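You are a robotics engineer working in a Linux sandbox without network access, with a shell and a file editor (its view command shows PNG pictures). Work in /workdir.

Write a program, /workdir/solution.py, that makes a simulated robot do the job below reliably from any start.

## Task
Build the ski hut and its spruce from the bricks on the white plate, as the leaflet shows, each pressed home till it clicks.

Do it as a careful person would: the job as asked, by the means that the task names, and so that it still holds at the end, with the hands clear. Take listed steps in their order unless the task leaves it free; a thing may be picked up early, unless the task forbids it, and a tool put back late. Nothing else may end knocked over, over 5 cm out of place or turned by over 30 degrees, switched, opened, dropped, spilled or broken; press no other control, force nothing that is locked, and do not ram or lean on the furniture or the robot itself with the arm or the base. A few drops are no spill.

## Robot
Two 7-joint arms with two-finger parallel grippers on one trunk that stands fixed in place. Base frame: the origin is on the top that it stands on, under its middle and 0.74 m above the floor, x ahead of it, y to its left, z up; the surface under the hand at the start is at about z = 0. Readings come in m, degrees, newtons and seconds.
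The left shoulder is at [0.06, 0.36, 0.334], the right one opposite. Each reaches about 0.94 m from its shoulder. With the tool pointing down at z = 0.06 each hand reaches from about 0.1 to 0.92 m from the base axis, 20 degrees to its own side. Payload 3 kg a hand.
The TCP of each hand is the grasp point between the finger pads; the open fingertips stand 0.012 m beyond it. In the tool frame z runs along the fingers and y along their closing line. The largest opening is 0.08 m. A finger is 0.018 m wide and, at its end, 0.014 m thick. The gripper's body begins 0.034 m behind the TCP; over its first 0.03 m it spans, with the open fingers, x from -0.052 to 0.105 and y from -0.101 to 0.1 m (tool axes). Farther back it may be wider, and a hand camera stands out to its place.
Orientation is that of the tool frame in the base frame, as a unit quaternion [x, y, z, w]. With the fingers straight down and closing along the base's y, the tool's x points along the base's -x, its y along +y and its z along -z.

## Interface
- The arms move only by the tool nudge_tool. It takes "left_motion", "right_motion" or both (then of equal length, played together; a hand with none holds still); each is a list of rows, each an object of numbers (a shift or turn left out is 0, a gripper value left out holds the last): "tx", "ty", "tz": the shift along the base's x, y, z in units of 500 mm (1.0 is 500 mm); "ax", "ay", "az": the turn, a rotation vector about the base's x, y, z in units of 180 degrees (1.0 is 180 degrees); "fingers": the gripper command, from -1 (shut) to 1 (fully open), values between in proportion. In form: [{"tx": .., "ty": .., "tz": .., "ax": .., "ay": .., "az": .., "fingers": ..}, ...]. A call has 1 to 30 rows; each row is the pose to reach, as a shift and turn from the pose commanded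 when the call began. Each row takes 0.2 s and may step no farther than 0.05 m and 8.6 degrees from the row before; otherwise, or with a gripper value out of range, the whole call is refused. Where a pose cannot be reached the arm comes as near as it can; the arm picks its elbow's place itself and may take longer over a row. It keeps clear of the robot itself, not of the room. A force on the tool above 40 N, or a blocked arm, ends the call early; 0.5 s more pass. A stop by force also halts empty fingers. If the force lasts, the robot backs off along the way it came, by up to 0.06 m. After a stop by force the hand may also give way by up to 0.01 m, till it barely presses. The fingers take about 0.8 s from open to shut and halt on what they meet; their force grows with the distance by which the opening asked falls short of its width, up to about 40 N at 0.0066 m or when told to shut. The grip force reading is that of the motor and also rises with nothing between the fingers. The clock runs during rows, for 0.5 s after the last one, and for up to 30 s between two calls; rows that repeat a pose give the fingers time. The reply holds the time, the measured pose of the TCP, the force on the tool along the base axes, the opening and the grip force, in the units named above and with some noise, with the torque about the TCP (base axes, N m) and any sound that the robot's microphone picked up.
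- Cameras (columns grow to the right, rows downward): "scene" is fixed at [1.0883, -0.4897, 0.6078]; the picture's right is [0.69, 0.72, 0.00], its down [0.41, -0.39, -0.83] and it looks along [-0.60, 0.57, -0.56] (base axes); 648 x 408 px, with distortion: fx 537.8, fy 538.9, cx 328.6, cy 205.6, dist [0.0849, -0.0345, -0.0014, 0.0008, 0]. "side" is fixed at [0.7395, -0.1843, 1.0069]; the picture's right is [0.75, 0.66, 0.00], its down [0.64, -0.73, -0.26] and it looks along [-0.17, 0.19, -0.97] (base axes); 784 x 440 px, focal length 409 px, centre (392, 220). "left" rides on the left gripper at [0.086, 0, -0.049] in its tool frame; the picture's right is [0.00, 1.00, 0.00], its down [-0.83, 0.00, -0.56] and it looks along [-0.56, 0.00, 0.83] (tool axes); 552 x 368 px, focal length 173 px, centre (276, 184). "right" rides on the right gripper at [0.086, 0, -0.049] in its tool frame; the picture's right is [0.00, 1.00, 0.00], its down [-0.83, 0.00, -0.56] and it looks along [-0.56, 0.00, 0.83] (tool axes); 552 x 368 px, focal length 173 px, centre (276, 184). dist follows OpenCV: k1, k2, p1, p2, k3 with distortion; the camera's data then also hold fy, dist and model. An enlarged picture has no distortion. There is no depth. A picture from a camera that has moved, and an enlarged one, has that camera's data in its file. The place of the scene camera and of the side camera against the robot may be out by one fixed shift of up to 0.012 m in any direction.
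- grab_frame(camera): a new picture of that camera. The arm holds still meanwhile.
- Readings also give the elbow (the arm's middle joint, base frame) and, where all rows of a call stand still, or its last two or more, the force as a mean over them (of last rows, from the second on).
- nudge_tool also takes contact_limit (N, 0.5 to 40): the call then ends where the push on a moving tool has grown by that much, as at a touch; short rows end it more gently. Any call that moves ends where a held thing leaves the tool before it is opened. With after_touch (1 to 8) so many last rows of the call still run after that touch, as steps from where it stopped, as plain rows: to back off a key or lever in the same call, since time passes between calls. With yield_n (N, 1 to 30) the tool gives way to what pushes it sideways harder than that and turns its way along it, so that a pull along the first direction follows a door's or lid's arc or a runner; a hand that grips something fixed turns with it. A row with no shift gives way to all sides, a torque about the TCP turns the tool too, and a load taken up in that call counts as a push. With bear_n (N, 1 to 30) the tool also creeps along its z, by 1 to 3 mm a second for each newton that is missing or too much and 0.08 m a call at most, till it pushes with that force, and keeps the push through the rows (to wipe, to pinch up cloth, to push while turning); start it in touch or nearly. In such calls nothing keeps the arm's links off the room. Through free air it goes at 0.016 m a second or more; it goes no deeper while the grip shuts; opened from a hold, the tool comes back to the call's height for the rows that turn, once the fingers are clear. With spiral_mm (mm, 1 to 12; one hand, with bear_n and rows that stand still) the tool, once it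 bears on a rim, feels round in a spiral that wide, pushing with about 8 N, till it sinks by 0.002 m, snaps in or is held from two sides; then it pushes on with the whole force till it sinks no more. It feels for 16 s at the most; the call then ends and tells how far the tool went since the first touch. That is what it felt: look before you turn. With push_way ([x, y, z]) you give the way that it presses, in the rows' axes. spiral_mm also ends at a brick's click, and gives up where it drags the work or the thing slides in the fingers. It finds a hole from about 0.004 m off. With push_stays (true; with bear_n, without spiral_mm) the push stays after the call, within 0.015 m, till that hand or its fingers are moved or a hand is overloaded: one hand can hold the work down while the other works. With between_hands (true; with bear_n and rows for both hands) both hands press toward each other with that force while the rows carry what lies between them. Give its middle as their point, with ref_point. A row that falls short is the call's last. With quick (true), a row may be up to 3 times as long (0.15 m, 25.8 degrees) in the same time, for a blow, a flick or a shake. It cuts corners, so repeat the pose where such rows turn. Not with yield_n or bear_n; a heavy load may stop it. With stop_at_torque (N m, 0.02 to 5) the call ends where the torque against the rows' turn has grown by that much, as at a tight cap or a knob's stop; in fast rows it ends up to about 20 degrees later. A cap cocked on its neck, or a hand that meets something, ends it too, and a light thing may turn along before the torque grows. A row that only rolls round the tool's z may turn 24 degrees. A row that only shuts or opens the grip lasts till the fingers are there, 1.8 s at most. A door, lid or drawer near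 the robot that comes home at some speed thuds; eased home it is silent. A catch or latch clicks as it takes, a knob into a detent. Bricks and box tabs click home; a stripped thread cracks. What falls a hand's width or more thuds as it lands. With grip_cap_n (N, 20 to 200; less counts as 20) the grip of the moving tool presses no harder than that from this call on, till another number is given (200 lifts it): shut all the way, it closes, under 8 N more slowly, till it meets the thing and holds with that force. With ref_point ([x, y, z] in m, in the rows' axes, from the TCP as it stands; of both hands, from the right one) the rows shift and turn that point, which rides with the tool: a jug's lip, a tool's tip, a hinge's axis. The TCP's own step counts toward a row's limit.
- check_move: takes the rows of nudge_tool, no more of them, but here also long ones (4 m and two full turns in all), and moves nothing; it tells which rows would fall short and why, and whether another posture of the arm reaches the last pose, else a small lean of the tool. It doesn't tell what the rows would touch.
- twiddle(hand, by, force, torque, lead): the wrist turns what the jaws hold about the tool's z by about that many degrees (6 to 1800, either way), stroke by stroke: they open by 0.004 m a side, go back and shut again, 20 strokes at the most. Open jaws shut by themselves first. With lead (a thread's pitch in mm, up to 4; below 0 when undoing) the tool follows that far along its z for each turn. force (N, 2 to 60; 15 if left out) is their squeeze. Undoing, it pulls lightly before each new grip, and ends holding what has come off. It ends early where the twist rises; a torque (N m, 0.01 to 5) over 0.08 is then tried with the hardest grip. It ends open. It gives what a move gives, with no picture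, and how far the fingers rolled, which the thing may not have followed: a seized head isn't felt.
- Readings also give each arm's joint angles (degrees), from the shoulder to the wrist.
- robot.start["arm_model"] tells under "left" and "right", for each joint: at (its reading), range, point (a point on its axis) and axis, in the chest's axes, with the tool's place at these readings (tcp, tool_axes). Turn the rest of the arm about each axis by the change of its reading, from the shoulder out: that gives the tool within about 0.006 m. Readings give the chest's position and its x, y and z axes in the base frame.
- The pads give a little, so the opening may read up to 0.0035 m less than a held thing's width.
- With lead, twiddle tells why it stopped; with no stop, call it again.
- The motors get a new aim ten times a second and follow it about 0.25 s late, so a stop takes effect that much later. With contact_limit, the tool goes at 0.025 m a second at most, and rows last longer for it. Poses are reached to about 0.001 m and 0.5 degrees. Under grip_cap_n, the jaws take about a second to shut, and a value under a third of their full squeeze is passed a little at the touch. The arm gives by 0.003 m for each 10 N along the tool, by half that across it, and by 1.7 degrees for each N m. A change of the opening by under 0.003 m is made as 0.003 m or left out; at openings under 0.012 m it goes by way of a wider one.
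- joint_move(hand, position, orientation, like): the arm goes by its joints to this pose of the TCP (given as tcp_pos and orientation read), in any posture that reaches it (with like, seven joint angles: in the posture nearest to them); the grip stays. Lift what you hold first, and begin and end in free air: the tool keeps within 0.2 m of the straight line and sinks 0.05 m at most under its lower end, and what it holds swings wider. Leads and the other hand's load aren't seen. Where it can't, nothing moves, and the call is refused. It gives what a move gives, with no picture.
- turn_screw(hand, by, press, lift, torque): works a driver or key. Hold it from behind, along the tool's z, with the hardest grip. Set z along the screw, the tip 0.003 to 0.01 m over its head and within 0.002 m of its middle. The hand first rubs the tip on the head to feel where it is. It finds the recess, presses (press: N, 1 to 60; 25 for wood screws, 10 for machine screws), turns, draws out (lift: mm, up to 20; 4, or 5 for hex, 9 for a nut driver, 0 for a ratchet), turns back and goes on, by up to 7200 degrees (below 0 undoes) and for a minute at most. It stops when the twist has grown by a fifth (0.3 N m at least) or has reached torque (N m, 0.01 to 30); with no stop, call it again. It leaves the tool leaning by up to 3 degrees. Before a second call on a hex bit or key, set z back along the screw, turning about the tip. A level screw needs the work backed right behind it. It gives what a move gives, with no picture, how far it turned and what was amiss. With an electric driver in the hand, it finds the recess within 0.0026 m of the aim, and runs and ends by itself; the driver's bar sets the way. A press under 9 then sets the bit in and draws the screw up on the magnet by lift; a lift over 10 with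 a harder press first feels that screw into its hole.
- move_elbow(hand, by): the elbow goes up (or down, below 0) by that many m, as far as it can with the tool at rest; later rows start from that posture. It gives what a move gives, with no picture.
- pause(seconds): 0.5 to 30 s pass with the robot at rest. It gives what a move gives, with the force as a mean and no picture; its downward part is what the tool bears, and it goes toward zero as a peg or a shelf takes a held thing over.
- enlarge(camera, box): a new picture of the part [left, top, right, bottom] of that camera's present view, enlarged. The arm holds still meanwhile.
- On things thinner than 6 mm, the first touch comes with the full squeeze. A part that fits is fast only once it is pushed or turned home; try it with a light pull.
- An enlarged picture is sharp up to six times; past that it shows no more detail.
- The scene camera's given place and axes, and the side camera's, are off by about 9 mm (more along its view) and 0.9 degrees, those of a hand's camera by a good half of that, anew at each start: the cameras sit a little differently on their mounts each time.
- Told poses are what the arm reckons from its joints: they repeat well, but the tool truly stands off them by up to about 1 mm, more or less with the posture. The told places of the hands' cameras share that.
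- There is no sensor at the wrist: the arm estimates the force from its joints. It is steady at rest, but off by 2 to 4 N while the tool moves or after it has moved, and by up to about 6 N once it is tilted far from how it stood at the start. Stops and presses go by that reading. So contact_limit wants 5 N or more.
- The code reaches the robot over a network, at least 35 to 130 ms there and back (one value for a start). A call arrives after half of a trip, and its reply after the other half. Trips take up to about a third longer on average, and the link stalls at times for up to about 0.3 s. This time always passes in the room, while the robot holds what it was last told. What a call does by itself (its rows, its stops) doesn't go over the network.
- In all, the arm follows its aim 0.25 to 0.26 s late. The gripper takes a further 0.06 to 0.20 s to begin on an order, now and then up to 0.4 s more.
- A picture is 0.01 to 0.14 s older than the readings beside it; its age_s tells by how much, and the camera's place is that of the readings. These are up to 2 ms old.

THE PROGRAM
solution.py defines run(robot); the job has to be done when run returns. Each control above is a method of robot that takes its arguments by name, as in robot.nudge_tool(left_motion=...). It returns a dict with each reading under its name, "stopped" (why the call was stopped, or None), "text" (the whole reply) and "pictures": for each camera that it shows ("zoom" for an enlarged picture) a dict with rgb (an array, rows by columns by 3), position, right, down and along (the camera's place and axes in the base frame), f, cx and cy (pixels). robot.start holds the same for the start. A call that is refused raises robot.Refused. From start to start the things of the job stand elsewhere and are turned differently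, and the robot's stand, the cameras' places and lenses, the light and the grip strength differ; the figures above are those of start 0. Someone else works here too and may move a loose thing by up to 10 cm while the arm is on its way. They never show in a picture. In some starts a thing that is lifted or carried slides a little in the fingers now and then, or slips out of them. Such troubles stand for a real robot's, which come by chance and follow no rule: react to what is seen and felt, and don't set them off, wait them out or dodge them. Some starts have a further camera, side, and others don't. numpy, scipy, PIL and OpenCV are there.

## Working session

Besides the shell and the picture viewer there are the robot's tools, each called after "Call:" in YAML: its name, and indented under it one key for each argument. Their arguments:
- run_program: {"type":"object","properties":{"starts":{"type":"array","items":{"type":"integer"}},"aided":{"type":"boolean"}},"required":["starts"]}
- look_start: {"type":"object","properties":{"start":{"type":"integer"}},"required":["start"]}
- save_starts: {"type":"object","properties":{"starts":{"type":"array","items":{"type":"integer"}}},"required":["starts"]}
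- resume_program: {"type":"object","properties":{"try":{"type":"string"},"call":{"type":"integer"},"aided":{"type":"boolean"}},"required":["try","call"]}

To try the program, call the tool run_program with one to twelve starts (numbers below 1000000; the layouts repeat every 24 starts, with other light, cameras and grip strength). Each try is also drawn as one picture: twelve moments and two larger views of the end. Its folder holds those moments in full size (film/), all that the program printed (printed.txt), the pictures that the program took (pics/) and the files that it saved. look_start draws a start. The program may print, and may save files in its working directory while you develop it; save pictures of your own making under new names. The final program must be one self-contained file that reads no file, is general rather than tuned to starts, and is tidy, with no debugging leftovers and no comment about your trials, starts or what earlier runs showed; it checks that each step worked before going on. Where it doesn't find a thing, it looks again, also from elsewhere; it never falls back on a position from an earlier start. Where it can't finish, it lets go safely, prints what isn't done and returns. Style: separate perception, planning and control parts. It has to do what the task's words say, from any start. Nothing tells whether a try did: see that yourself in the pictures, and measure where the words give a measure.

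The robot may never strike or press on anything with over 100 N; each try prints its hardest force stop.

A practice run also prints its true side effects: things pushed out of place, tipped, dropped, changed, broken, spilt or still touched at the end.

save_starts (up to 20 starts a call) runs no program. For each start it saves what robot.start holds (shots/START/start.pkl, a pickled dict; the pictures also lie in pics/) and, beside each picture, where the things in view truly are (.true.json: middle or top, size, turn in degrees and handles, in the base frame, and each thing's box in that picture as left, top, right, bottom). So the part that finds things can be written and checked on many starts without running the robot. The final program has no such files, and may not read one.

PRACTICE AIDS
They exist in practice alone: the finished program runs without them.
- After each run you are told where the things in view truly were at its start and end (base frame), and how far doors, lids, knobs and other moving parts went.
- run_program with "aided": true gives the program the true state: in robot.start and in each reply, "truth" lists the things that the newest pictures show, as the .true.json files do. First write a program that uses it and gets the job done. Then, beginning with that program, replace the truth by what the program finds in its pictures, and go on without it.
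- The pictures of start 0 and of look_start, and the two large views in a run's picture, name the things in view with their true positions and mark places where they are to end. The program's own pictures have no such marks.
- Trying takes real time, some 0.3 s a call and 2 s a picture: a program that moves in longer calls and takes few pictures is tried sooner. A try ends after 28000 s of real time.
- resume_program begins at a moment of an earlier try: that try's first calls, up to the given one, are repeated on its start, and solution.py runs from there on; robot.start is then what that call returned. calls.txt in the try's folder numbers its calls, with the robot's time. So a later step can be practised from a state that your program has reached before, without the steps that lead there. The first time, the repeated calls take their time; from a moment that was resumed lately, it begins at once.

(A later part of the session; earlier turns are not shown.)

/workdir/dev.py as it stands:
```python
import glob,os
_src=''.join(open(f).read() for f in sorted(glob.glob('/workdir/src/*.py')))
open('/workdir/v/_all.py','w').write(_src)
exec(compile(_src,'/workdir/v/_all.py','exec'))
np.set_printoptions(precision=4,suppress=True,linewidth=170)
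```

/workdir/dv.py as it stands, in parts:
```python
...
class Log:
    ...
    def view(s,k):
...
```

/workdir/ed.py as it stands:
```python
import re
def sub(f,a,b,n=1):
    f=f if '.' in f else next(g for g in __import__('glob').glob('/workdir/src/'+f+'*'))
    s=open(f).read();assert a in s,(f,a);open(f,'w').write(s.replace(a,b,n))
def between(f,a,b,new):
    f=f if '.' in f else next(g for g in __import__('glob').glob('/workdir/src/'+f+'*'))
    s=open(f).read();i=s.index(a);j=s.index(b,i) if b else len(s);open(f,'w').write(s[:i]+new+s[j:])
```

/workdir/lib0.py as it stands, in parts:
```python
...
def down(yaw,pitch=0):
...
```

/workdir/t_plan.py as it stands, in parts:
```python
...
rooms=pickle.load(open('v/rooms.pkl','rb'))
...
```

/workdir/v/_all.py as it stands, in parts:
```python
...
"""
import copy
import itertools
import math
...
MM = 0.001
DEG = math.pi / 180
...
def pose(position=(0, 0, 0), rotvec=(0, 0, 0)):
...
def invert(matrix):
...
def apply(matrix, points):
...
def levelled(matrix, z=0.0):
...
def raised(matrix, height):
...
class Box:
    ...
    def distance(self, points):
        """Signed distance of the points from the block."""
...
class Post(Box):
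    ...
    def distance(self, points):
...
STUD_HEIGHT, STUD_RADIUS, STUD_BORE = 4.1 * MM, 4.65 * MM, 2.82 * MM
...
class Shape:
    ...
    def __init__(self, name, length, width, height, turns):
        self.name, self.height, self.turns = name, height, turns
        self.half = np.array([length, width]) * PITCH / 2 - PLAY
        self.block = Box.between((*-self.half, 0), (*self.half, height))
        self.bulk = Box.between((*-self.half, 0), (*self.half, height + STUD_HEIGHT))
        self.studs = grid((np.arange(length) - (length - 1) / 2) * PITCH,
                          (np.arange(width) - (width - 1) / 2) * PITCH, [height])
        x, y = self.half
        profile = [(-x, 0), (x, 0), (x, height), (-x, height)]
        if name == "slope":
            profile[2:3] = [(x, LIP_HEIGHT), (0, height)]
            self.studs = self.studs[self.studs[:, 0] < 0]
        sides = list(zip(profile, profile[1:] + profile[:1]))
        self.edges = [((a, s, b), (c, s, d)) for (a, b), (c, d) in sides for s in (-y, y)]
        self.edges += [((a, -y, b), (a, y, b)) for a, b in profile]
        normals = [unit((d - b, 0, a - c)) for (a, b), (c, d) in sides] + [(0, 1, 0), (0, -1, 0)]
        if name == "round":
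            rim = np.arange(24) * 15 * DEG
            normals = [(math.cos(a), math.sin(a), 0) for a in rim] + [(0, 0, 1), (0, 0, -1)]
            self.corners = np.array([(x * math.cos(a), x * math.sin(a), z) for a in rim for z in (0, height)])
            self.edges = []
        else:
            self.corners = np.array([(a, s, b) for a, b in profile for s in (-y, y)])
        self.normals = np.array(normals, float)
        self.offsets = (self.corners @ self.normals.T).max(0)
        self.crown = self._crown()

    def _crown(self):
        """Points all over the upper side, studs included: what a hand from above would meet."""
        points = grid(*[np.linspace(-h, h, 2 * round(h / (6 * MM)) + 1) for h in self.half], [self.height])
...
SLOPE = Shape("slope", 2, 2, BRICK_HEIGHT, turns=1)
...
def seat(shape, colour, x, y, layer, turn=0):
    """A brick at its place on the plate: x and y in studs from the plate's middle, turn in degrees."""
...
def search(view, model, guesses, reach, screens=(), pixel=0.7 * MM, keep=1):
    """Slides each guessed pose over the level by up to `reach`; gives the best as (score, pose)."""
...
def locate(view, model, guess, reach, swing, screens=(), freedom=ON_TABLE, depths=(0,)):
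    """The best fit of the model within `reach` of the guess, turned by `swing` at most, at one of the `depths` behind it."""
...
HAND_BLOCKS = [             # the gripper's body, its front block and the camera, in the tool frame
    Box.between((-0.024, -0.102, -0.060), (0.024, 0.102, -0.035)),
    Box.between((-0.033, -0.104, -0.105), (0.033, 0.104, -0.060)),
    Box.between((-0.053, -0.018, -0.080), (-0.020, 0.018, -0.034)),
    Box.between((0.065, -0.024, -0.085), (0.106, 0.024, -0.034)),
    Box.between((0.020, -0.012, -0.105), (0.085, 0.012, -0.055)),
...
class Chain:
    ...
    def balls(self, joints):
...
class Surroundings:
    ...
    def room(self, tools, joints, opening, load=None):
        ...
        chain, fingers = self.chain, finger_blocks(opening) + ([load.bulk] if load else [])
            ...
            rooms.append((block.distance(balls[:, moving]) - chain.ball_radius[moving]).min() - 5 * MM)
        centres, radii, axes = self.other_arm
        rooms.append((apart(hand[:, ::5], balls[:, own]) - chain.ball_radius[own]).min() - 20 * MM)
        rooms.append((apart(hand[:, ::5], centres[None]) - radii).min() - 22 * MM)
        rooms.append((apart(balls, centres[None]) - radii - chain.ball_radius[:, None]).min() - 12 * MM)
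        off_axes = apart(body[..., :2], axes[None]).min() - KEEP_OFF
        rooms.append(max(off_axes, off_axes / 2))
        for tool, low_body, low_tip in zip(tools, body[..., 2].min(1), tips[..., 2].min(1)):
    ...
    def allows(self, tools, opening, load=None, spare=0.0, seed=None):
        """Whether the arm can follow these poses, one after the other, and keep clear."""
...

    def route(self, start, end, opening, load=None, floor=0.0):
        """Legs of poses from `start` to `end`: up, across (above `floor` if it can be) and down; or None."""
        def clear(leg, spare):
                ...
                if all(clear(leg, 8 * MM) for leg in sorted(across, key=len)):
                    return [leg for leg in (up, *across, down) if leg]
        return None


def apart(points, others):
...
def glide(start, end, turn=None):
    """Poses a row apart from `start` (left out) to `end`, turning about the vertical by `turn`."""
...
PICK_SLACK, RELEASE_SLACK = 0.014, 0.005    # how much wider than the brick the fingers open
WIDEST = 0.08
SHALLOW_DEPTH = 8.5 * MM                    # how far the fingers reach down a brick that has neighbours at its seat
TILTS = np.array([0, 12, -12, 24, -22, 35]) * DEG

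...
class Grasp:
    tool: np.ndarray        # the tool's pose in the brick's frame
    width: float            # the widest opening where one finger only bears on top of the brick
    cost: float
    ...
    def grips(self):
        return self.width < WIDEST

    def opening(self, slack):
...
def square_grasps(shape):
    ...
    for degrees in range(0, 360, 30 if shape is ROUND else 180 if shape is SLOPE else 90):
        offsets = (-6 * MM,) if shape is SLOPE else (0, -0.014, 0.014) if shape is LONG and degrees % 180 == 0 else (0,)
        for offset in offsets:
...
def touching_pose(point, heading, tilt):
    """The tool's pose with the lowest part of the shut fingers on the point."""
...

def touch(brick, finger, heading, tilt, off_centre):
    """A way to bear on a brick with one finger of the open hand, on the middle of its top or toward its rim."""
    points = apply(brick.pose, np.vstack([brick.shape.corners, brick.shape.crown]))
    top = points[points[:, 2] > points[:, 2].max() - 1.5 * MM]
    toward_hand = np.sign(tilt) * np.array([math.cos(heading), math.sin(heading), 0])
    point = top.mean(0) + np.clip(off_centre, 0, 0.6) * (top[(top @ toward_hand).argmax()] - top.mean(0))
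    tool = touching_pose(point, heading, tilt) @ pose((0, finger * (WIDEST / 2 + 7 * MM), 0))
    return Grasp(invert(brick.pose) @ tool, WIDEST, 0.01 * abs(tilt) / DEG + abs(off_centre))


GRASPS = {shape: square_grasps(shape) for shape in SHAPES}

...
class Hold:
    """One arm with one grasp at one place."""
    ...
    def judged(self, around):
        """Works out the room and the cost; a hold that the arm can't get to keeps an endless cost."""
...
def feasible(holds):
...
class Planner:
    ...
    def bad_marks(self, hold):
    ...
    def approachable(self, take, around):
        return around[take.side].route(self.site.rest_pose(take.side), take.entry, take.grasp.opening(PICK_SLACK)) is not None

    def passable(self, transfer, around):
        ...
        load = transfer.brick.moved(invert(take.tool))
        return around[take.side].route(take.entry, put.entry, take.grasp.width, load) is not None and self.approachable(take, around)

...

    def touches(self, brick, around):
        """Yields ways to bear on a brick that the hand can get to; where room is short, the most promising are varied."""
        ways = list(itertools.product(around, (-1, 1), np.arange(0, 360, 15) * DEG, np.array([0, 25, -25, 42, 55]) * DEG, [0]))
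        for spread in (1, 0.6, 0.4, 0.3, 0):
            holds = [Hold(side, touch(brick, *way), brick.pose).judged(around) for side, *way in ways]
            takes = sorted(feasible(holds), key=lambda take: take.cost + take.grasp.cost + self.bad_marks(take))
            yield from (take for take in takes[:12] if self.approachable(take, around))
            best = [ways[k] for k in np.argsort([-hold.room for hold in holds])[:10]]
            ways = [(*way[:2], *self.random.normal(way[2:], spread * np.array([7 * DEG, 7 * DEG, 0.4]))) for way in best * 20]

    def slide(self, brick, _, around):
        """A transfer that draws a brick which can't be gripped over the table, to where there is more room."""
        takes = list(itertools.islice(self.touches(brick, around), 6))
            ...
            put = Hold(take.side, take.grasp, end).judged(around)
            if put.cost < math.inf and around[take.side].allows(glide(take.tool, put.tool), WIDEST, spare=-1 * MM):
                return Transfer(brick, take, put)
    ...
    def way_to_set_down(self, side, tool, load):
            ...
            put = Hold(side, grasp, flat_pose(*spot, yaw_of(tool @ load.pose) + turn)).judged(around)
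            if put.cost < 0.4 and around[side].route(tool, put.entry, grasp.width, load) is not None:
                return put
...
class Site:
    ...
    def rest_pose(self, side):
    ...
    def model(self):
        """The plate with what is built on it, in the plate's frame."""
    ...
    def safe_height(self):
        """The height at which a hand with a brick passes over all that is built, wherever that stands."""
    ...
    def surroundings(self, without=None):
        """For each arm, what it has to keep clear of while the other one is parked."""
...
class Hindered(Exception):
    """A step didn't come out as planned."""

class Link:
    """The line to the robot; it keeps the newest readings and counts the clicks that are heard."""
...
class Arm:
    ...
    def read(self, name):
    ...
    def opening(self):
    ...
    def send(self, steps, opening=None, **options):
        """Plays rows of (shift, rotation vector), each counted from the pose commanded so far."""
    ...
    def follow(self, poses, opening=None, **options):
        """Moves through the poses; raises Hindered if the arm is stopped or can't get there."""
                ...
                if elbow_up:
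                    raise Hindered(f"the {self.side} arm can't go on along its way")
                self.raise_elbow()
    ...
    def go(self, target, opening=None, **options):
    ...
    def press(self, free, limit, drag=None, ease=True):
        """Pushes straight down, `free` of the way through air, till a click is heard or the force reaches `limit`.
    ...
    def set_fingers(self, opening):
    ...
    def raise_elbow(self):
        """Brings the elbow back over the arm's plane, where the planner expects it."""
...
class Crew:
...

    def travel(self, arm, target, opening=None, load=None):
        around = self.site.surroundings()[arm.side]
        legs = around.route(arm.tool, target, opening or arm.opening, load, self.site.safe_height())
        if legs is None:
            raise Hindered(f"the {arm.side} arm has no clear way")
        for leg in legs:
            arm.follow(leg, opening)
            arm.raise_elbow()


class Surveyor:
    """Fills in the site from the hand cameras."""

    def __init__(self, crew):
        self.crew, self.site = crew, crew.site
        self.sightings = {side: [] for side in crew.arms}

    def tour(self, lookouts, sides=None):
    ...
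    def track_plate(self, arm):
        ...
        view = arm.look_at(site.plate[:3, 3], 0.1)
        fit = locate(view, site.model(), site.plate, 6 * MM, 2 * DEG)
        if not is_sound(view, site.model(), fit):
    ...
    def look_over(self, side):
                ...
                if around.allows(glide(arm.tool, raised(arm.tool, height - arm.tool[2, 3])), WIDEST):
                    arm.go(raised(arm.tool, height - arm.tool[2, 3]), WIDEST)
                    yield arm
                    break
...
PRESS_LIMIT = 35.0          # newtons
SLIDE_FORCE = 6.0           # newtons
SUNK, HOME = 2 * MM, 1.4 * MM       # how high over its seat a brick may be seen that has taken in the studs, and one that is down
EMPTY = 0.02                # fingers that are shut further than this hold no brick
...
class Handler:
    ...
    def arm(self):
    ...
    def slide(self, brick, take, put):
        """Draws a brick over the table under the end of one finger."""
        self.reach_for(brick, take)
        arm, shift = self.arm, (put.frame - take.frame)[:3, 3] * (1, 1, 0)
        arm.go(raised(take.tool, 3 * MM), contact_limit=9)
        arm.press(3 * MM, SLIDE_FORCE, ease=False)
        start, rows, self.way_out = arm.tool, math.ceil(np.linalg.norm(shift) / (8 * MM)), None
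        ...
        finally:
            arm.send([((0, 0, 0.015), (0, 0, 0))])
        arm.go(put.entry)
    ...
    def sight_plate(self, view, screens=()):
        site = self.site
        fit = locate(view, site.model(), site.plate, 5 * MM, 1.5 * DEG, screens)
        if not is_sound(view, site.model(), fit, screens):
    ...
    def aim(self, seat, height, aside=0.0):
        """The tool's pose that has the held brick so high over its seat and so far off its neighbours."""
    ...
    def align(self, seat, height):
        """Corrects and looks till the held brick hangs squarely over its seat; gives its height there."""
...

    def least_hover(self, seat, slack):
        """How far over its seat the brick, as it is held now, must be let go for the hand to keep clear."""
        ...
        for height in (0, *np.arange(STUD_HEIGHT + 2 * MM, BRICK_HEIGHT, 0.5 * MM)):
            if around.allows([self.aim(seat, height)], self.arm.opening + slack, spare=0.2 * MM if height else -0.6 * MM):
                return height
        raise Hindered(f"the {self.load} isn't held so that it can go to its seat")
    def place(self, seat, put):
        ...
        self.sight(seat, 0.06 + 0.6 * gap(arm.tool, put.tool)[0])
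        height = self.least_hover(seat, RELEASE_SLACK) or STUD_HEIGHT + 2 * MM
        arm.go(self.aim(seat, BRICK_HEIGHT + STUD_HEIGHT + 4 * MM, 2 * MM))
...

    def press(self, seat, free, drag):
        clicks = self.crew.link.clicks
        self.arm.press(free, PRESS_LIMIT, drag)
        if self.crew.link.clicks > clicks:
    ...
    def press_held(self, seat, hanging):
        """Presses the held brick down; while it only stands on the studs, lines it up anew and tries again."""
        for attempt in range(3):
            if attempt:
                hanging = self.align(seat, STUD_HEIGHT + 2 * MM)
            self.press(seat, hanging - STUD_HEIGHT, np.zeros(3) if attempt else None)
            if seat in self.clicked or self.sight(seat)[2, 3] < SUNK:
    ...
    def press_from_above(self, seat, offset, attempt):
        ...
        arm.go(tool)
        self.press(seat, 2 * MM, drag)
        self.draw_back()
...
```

View /workdir/v/a.png

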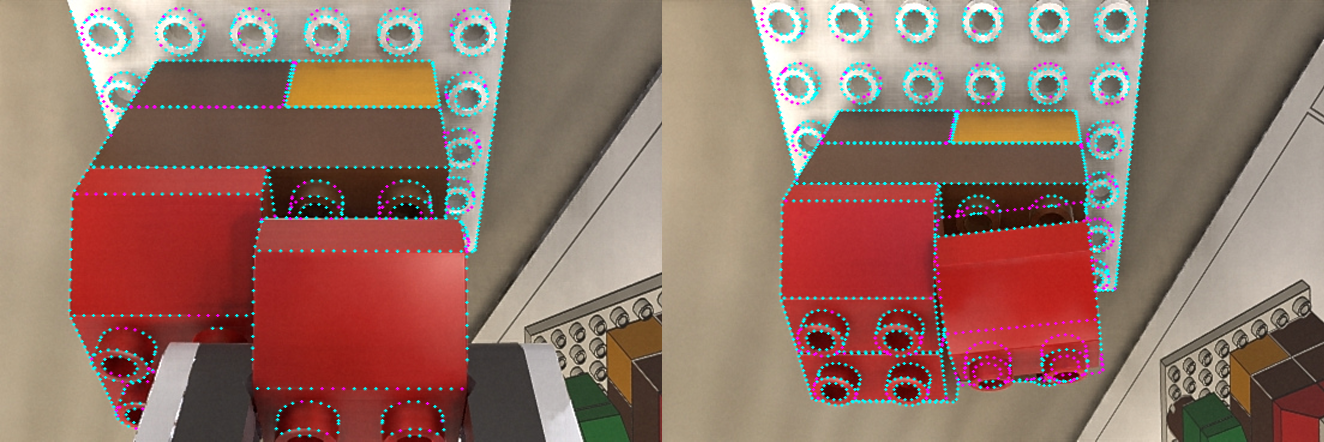

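```bash
cd /workdir
python - <<'EOF'
from dv import *
L=Log('022_start10');M=Log('020_start10');N=Log('016_start5')
for t,c,T in L.d['truth']:
    if 683<t<684: print([x for x in T if 'round' in x[0]]);break
ims=[L.view(180).rgb,L.view(182).rgb,M.view(137).rgb,N.view(104).rgb]
Image.fromarray(np.vstack([np.hstack(ims[:2]),np.hstack(ims[2:])])).save('v/a.png')
EOF
```

```text
[('brown round brick', [0.702, -0.037, 0.012], 22.0, 180)]
```

View /workdir/v/a.png

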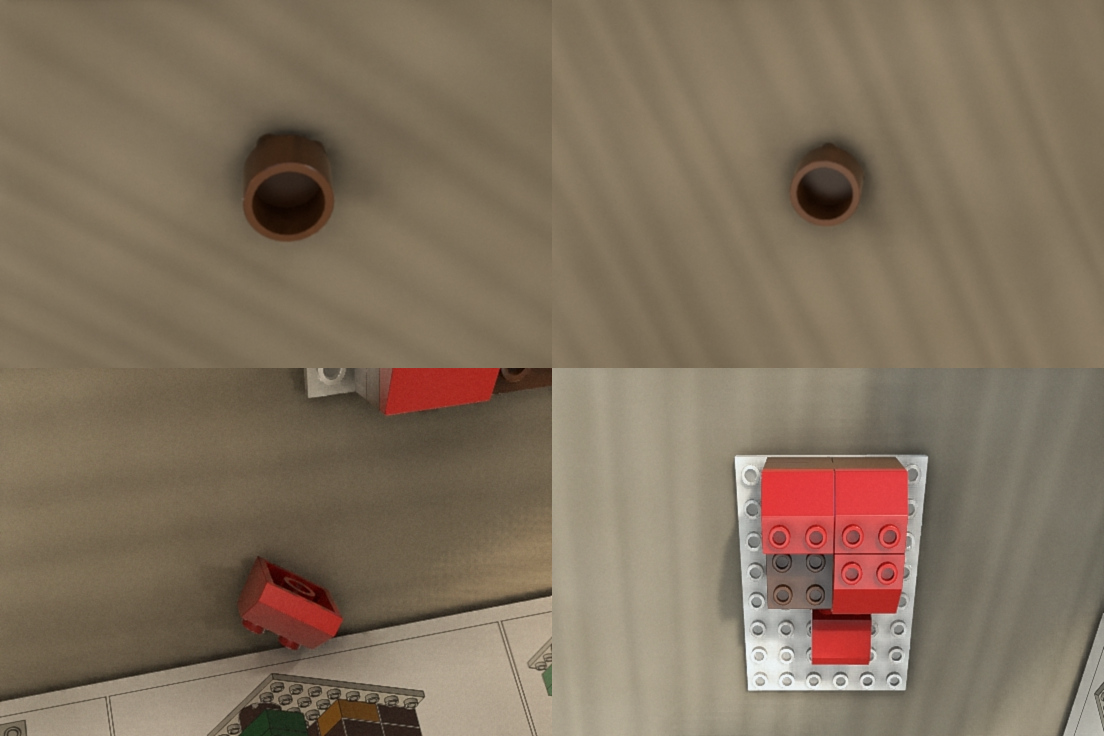

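```bash
cd /workdir && cat > t_press.py <<'EOF'
import sys,glob,re,collections
S=collections.defaultdict(list)
for f in sorted(glob.glob('runs/%s*/notes.txt'%sys.argv[1])):
    seat=None;seq=[];run=f.split('/')[1].split('start')[1]
    def flush():
        if seat is not None and seq: S[seat].append(run+':'+''.join(seq))
    held=False;click=False
    for l in open(f):
        if 'PLAN' in l:
            flush();m=re.search(r'seat (\d+)',l);seat=int(m[1]) if m else None;seq=[];held=True
        elif seat is None: continue
        elif ' rests ' in l: held=False
        elif 'heard: click' in l: click=True;(seq.append('!') if 'stopped' in l else 0)
        elif 'passed its limit' in l: seq.append('!')
        elif ' press ' in l:
            F=max([int(x.split('/')[1]) for x in l.split() if '/' in x] or [0])
            seq.append(('H' if held else 'T')+('w' if '[' in l else '')+('%d'%F if click else 'x'));click=False
    flush()
for k in sorted(S): print(k,' '.join(S[k]))
EOF
python t_press.py 022; grep -h "fingers 0 0.03" runs/022_start*/notes.txt | awk '{print $6}' | sort -n | awk '{a[NR]=$1} END {print a[1],a[int(NR/4)],a[int(NR/2)],a[int(3*NR/4)],a[NR]}'; for s in 15 12 4 20 10 2 13 16 17 19 21 22; do echo -n "$s:"; grep -h "fingers 0 0.03" runs/022_start$s/notes.txt | awk '{print $6}' | head -1 | tr '\n' ' '; done
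```

```text
0 10:H20 12:H19 13:H18 15:H22 16:H21 17:HxHw22 19:!HxHwx 2:H20 20:H21 21:H23 22:H21 4:H18
1 10:T13 12:T10 13:H12 15:T11 16:T12 17:H13 2:H14 20:Tw10 21:Tw11 22:Tw9 4:T13
2 10:H11 12:H11 13:T11 15:H11 16:H12 17:T11 2:T13 20:H11 21:H11 22:H11 4:H14
3 10:H26 12:H23 13:H24 15:H23 16:H27 17:H24 20:H26 21:H23 22:H19 4:H25
4 10:H21 12:H19 13:H25 15:H22 16:H23 17:H21 2:H20 20:H20 21:H23 22:H22 4:H20
5 10:H11 12:H16 13:H36 15:H15 16:H24 17:H13 20:H18 21:H11 22:Hx!HwxHwxTw38 4:H13
6 10:H9 12:H16 13:H11 15:H15 16:H11 17:H13 20:H16 21:H13 22:H15 4:H13
7 10:T14 12:T20 13:T11 15:T16 17:T31 20:T15 21:T15 22:TwxTw21 4:T18
8 10:T14 12:T11 13:T11 15:T19 17:T11 20:T10 21:T31 22:T12 4:T33
9 10:H12 12:H12 13:H12 15:H13 17:H14 20:H12 21:H12 22:H13 4:H12
10 10:H16 12:H11 13:H8 15:H11 17:H13 20:H15 21:H10 22:H11 4:H11
11 12:H12 13:H9 15:!H32 17:H11 20:H9 21:H12 4:H18
12 12:H10 13:H10 15:H9 17:H12 20:H14 21:H9 4:H10
13 12:H16 13:H12 15:H14 17:H14 20:H11 21:H8 4:H12
14 12:H3!Tx 13:H30 15:H8Tw28 17:H12 20:H19 21:H9 4:H15
15 12:H12 13:H12 15:H11 17:H15 20:H11 21:H10 4:H1T10
20.6 22.5 27.2 37.1 43.0
15:25.9 12:21.9 4:27.2 20:23.5 10:21.0 2:32.9 13:38.4 16:37.5 17:29.6 19:21.4 21:42.2 22:36.6 
```

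```bash
cd /workdir && cat > e1.py <<'EOF'
from ed import *
# slide: shut fingers first
sub('e_','''# the widest opening where one finger only bears on top of the brick''','''# nothing, or the widest opening, where the fingers only bear on top of the brick''')
sub('e_','return self.width < WIDEST','return 0 < self.width < WIDEST')
between('e_','def touch(brick, finger','GRASPS = {','''def touch(brick, finger, heading, tilt, off_centre):
    """A way to bear on a brick's top, in its middle or toward its rim: with both fingers shut (0) or one open one (-1, 1)."""
    points = apply(brick.pose, brick.shape.skin)
    top = points[points[:, 2] > points[:, 2].max() - 1.5 * MM]
    toward_hand = np.sign(tilt) * np.array([math.cos(heading), math.sin(heading), 0])
    point = top.mean(0) + np.clip(off_centre, 0, 0.6) * (top[(top @ toward_hand).argmax()] - top.mean(0))
    tool = touching_pose(point + (0, 0, TOUCH_GAP), heading, tilt) @ pose((0, finger * (WIDEST / 2 + 7 * MM), 0))
    return Grasp(invert(brick.pose) @ tool, abs(finger) * WIDEST, 0.01 * abs(tilt) / DEG + abs(off_centre))


''')
sub('e_','''TILTS = np.array''','''TOUCH_GAP = 3 * MM                          # from how high over a brick the fingers feel their way down onto it
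TILTS = np.array''')
between('e_','    def touches(self, brick, around):','    def slide(','''    def touches(self, brick, around):
        """Yields ways to bear on a brick that the hand can get to; where room is short, the most promising are varied."""
        for fingers in ((0,), (-1, 1)):
            ways = list(itertools.product(around, fingers, np.arange(0, 360, 15) * DEG, np.array([0, 25, -25, 42, 55]) * DEG, [0]))
            for spread in (1, 0.6, 0.4, 0.3, 0):
                holds = [Hold(side, touch(brick, *way), brick.pose).judged(around) for side, *way in ways]
                takes = sorted(feasible(holds), key=lambda take: take.cost + take.grasp.cost)
                yield from (take for take in takes[:12] if not self.bad_marks(take) and self.approachable(take, around))
                best = [ways[k] for k in np.argsort([-hold.room for hold in holds])[:10]]
                ways = [(*way[:2], *self.random.normal(way[2:], spread * np.array([7 * DEG, 7 * DEG, 0.4]))) for way in best * 20]

''')
sub('e_','''glide(take.tool, put.tool), WIDEST, spare=-1 * MM)''','''glide(take.tool, put.tool), take.grasp.width, spare=-1 * MM)''')
sub('b_','''        self.crown = self._crown()
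''','''        self.crown = self._crown()
        walls = self.crown[self.crown[:, 2] <= height]
        self.skin = np.concatenate([self.crown, *(walls * (1, 1, share) for share in (0, 0.33, 0.67))])
''')
sub('i_','''        """Draws a brick over the table under the end of one finger."""''','''        """Draws a brick over the table under the ends of the fingers."""''')
sub('i_','''        arm.go(raised(take.tool, 3 * MM), contact_limit=9)
        arm.press(3 * MM, SLIDE_FORCE, ease=False)''','''        arm.set_fingers(take.grasp.width)
        arm.go(take.tool, contact_limit=9)
        arm.press(TOUCH_GAP, SLIDE_FORCE, ease=False)''')
sub('i_','''arm.send([((0, 0, 0.015), (0, 0, 0))])''','''arm.send([((0, 0, 0.015), (0, 0, 0))], take.grasp.opening(PICK_SLACK))''')
sub('i_','SLIDE_FORCE = 6.0','SLIDE_FORCE = 7.5')
# exact distances between the hand and the arms
between('e_','        centres, radii, axes = self.other_arm','        off_axes =','''        centres, radii, axes = self.other_arm
        rooms.append((apart(balls, centres[None]) - radii - chain.ball_radius[:, None]).min() - 12 * MM)
        links = np.concatenate([balls[:, own], np.broadcast_to(centres, (len(tools), *centres.shape))], 1)
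        links, radii = (links - tools[:, None, :3, 3]) @ tools[:, :3, :3], np.append(chain.ball_radius[own], radii)
        rooms += [(block.distance(links) - radii).min() - 18 * MM for block in HAND_BLOCKS + fingers]
''')
sub('e_','''    def route(self, start, end, opening, load=None, floor=0.0):
        """Legs of poses from `start` to `end`: up, across (above `floor` if it can be) and down; or None."""''','''    def routes(self, start, end, opening, load=None, floor=0.0):
        """Yields ways from `start` to `end`, as legs of poses: up, across (above `floor` if it can be) and down."""''')
sub('e_','''                    return [leg for leg in (up, *across, down) if leg]
        return None
''','''                    yield [leg for leg in (up, *across, down) if leg]
                    break

    def connects(self, start, end, opening, load=None):
        return next(self.routes(start, end, opening, load), None) is not None
''')
sub('e_','''.route(self.site.rest_pose(take.side), take.entry, take.grasp.opening(PICK_SLACK)) is not None''','''.connects(self.site.rest_pose(take.side), take.entry, take.grasp.opening(PICK_SLACK))''')
sub('e_','''.route(take.entry, put.entry, take.grasp.width, load) is not None''','''.connects(take.entry, put.entry, take.grasp.width, load)''')
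sub('e_','''.route(tool, put.entry, grasp.width, load) is not None''','''.connects(tool, put.entry, grasp.width, load)''')
sub('e_','(-6 * MM,) if shape is SLOPE','(-4.5 * MM,) if shape is SLOPE')
sub('g_','''class Link:''','''class Barred(Hindered):
    """The robot can't take an arm along the way that was planned."""


class Link:''')
sub('g_','''raise Hindered(f"the {self.side} arm can't go on along its way")''','''raise Barred(f"the {self.side} arm can't go on along its way")''')
between('h_','    def travel(self, arm','class Surveyor','''    def travel(self, arm, target, opening=None, load=None):
        """Takes the hand to the target; where the robot balks at one route, goes on by another."""
        around = self.site.surroundings()[arm.side]
        for passed_over in range(6):
            routes = around.routes(arm.tool, target, opening or arm.opening, load, self.site.safe_height())
            legs = next(itertools.islice(routes, passed_over, None), None)
            if legs is None:
                break
            with contextlib.suppress(Barred):
                for leg in legs:
                    arm.follow(leg, opening)
                    arm.raise_elbow()
                return
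        raise Hindered(f"the {arm.side} arm has no clear way")


''')
sub('a_','import copy\n','import contextlib\nimport copy\n')
sub('h_','''                    arm.go(raised(arm.tool, height - arm.tool[2, 3]), WIDEST)
''','''                    with contextlib.suppress(Barred):
                        arm.go(raised(arm.tool, height - arm.tool[2, 3]), WIDEST)
''')
sub('i_','''            if around.allows([self.aim(seat, height)], self.arm.opening + slack, spare=0.2 * MM if height else -0.6 * MM):
''','''            if all(around.allows([self.aim(seat, height)], self.arm.opening + wider, spare=0.2 * MM if height else -0.6 * MM)
                   for wider in (0, RELEASE_SLACK)):
''')
sub('i_','def least_hover(self, seat, slack):','def least_hover(self, seat):')
sub('i_','self.least_hover(seat, RELEASE_SLACK)','self.least_hover(seat)',2)
sub('i_','''SUNK, HOME = 2 * MM, 1.4 * MM       # how high over its seat a brick may be seen that has taken in the studs, and one that is down''','''SUNK, HOME = 3.3 * MM, 1.4 * MM     # how high over its seat a brick is seen that has begun to take in the studs, and one that is down''')
sub('i_','fit = locate(view, site.model(), site.plate, 5 * MM','fit = locate(view, site.model(), levelled(site.plate), 5 * MM')
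sub('h_','fit = locate(view, site.model(), site.plate, 6 * MM','fit = locate(view, site.model(), levelled(site.plate), 6 * MM')
sub('i_','''    def press(self, seat, free, drag):
        clicks = self.crew.link.clicks
        self.arm.press(free, PRESS_LIMIT, drag)''','''    def press(self, seat, free, limit, drag):
        clicks = self.crew.link.clicks
        self.arm.press(free, limit, drag)''')
sub('i_','''        for attempt in range(3):
            if attempt:
                hanging = self.align(seat, STUD_HEIGHT + 2 * MM)
            self.press(seat, hanging - STUD_HEIGHT, np.zeros(3) if attempt else None)''','''        limit = min(PRESS_LIMIT, 1.25 * self.arm.read("grasp_force"))       # more would push the brick up between the pads
        for attempt in range(2):
            if attempt:
                hanging = self.align(seat, STUD_HEIGHT + 2 * MM)
            self.press(seat, hanging - STUD_HEIGHT, limit, np.zeros(3) if attempt else None)''')
sub('i_','self.press(seat, 2 * MM, drag)','self.press(seat, 2 * MM, PRESS_LIMIT, drag)')
EOF
python e1.py && (python t_plan.py 15 20 2 4 19 & python t_plan.py 12 5 6 10 17; wait) | cut -c1-400
```

```text
15 [24 24] 2R 3R 3Ls 4L 4Rw 5R 5R 6Ls rL24 6Ls 7L 7R22 8R12 9Lw 10L rL60D(1,170) 10R 11R 18
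12 [25 24] 2R 3R 3Rs 4R 4Rw 5R 5R 6Rs rL60D(2,170) 6Rs 7R 7R 8L12 9Lw 10L rLD(16,90) 10L 11L 18
5 [24 24] 2R 3R 3Ls 4L 4L12w 5L 5R 6Rs rLD(21,129) 6Ls 7L 7L35 8L12 9L22w 10R rL64D(7,130) 10R 11R 15
20 [25 25] 2R12 3R rL12 3Ls 4R35 rL65D(4,150) 4Lw 5R12 5L35 rR24 6Rs rL25D(13,50) rL12 6Ls 7L 7L24 8L12 9L24w 10R 10R24 11R 18
6 [24 25] 2R 3R 3Rs 4Rw rL12 4Lw 5R 5L rL24 6Rs rLD(34,90) 6Rs 7L 7L 8L12 9L24w 10L rL42D(125,110) 10L 11L 13
2 [24 24] 2R 3R 3Rs 4L rR25D(7,29) rR25D(13,90) 4Rw 5R 5L 6Ls 6Ls 7L 7L 8L12 9R12w 10R 10R35 11L 15
10 [25 24] 2R 3L rL42D(9,49) rLD(15,89) rL24 3Rs 4R 4R12w 5R 5R rLD(15,30) rLD(17,30) rL12 6Ls rRD(12,130) 6Rs 7R 7L 8L12 9Rw 10R 10L 11L 17
4 [24 24] 2R 3R rL12 3Ls 4L 4Rw 5R 5L 6Ls rL42D(21,90) rL12 6Ls 7L 7R22 8L22 9Lw 10L35 rL55D(9,109) 10R 11L 15
17 [25 24] 2R 3R 3Rs 4R 4R12w 5R 5L 6Ls rR25D(20,170) 6Rs 7R 7R 8R12 9Rw 10R rR25D(21,49) rL35 10R 11L 13
19 [24 24] 2R 3R rR35 3Rs 4R 4Rw 5R 5R 6Ls rR55D(5,109) 6Rs 7L22 rLD(15,90) 7L12 8L12 9Rw 10R 10L 11L 13
```

```bash
cd /workdir && ls && wc -l src/*.py && cat build.sh exp_tail.py
```

```text
build.sh
dev.py
dev_log.py
dv.py
e1.py
ed.py
exp_a.py
exp_common.py
exp_tail.py
geo.py
lib0.py
mont.py
nt.sh
pics
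resume.py
runs
shots
solution.py
src
start0
t_blob.py
t_cal.py
t_chk.py
t_chk2.py
t_chk3.py
t_chk4.py
t_dbg.py
t_dbg2.py
t_dims.py
t_hard.py
t_hard2.py
t_map.py
t_miss.py
t_ov.py
t_plan.py
t_press.py
t_room.py
t_tilt.py
t_truth.py
tr.py
v
   127 src/a_head.py
   172 src/b_parts.py
   268 src/c1_view.py
   124 src/c2_room.py
   206 src/c3_bricks.py
   142 src/d_kin.py
   379 src/e_plan.py
    96 src/f_site.py
   159 src/g_arm.py
   219 src/h_job.py
   268 src/i_build.py
   108 src/j_run.py
  2268 total
cd /workdir; cat src/*.py dev_log.py exp_tail.py > solution.py; python -c "import solution"
STATE=None
MOST_SETBACKS=9
def run(robot):
    if STATE:
        import base64
        st=pickle.loads(base64.b64decode(STATE));SH={s.name:s for s in (BASE,)+SHAPES}
        unm=lambda m:[Box(p,c) if n=='box' else Brick(SH[n],c,p) for n,c,p in m]
        class R:
            def __getattr__(s,n): return getattr(robot,n)
        r=R();r.start=dict(robot.start);r.start['pictures']={k:robot.grab_frame(camera=k)['pictures'][k] for k in ('left','right')}
        b=Builder(r);s=b.site;s.plate=st['plate'];s.loose=unm(st['loose']);s.furniture=unm(st['furniture']);s.built=[SEATS[k] for k in st['built']];s.ground=st['ground'];s.working=st['working']
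        for k,(c,m) in st['arms'].items(): b.crew.arms[k].correction=c;b.crew.arms[k].mount=m
        CUR['calls']=st['call']+2;CUR['site']=s;job=b.go_on
    else:
        b=Builder(robot);job=b.build
    try: job()
    except Hindered as t: print('GIVEN UP',t)
    except Exception: print(traceback.format_exc()[-500:])
    try: b.wind_up()
    except Exception: print(traceback.format_exc()[-500:])
    finish()
```

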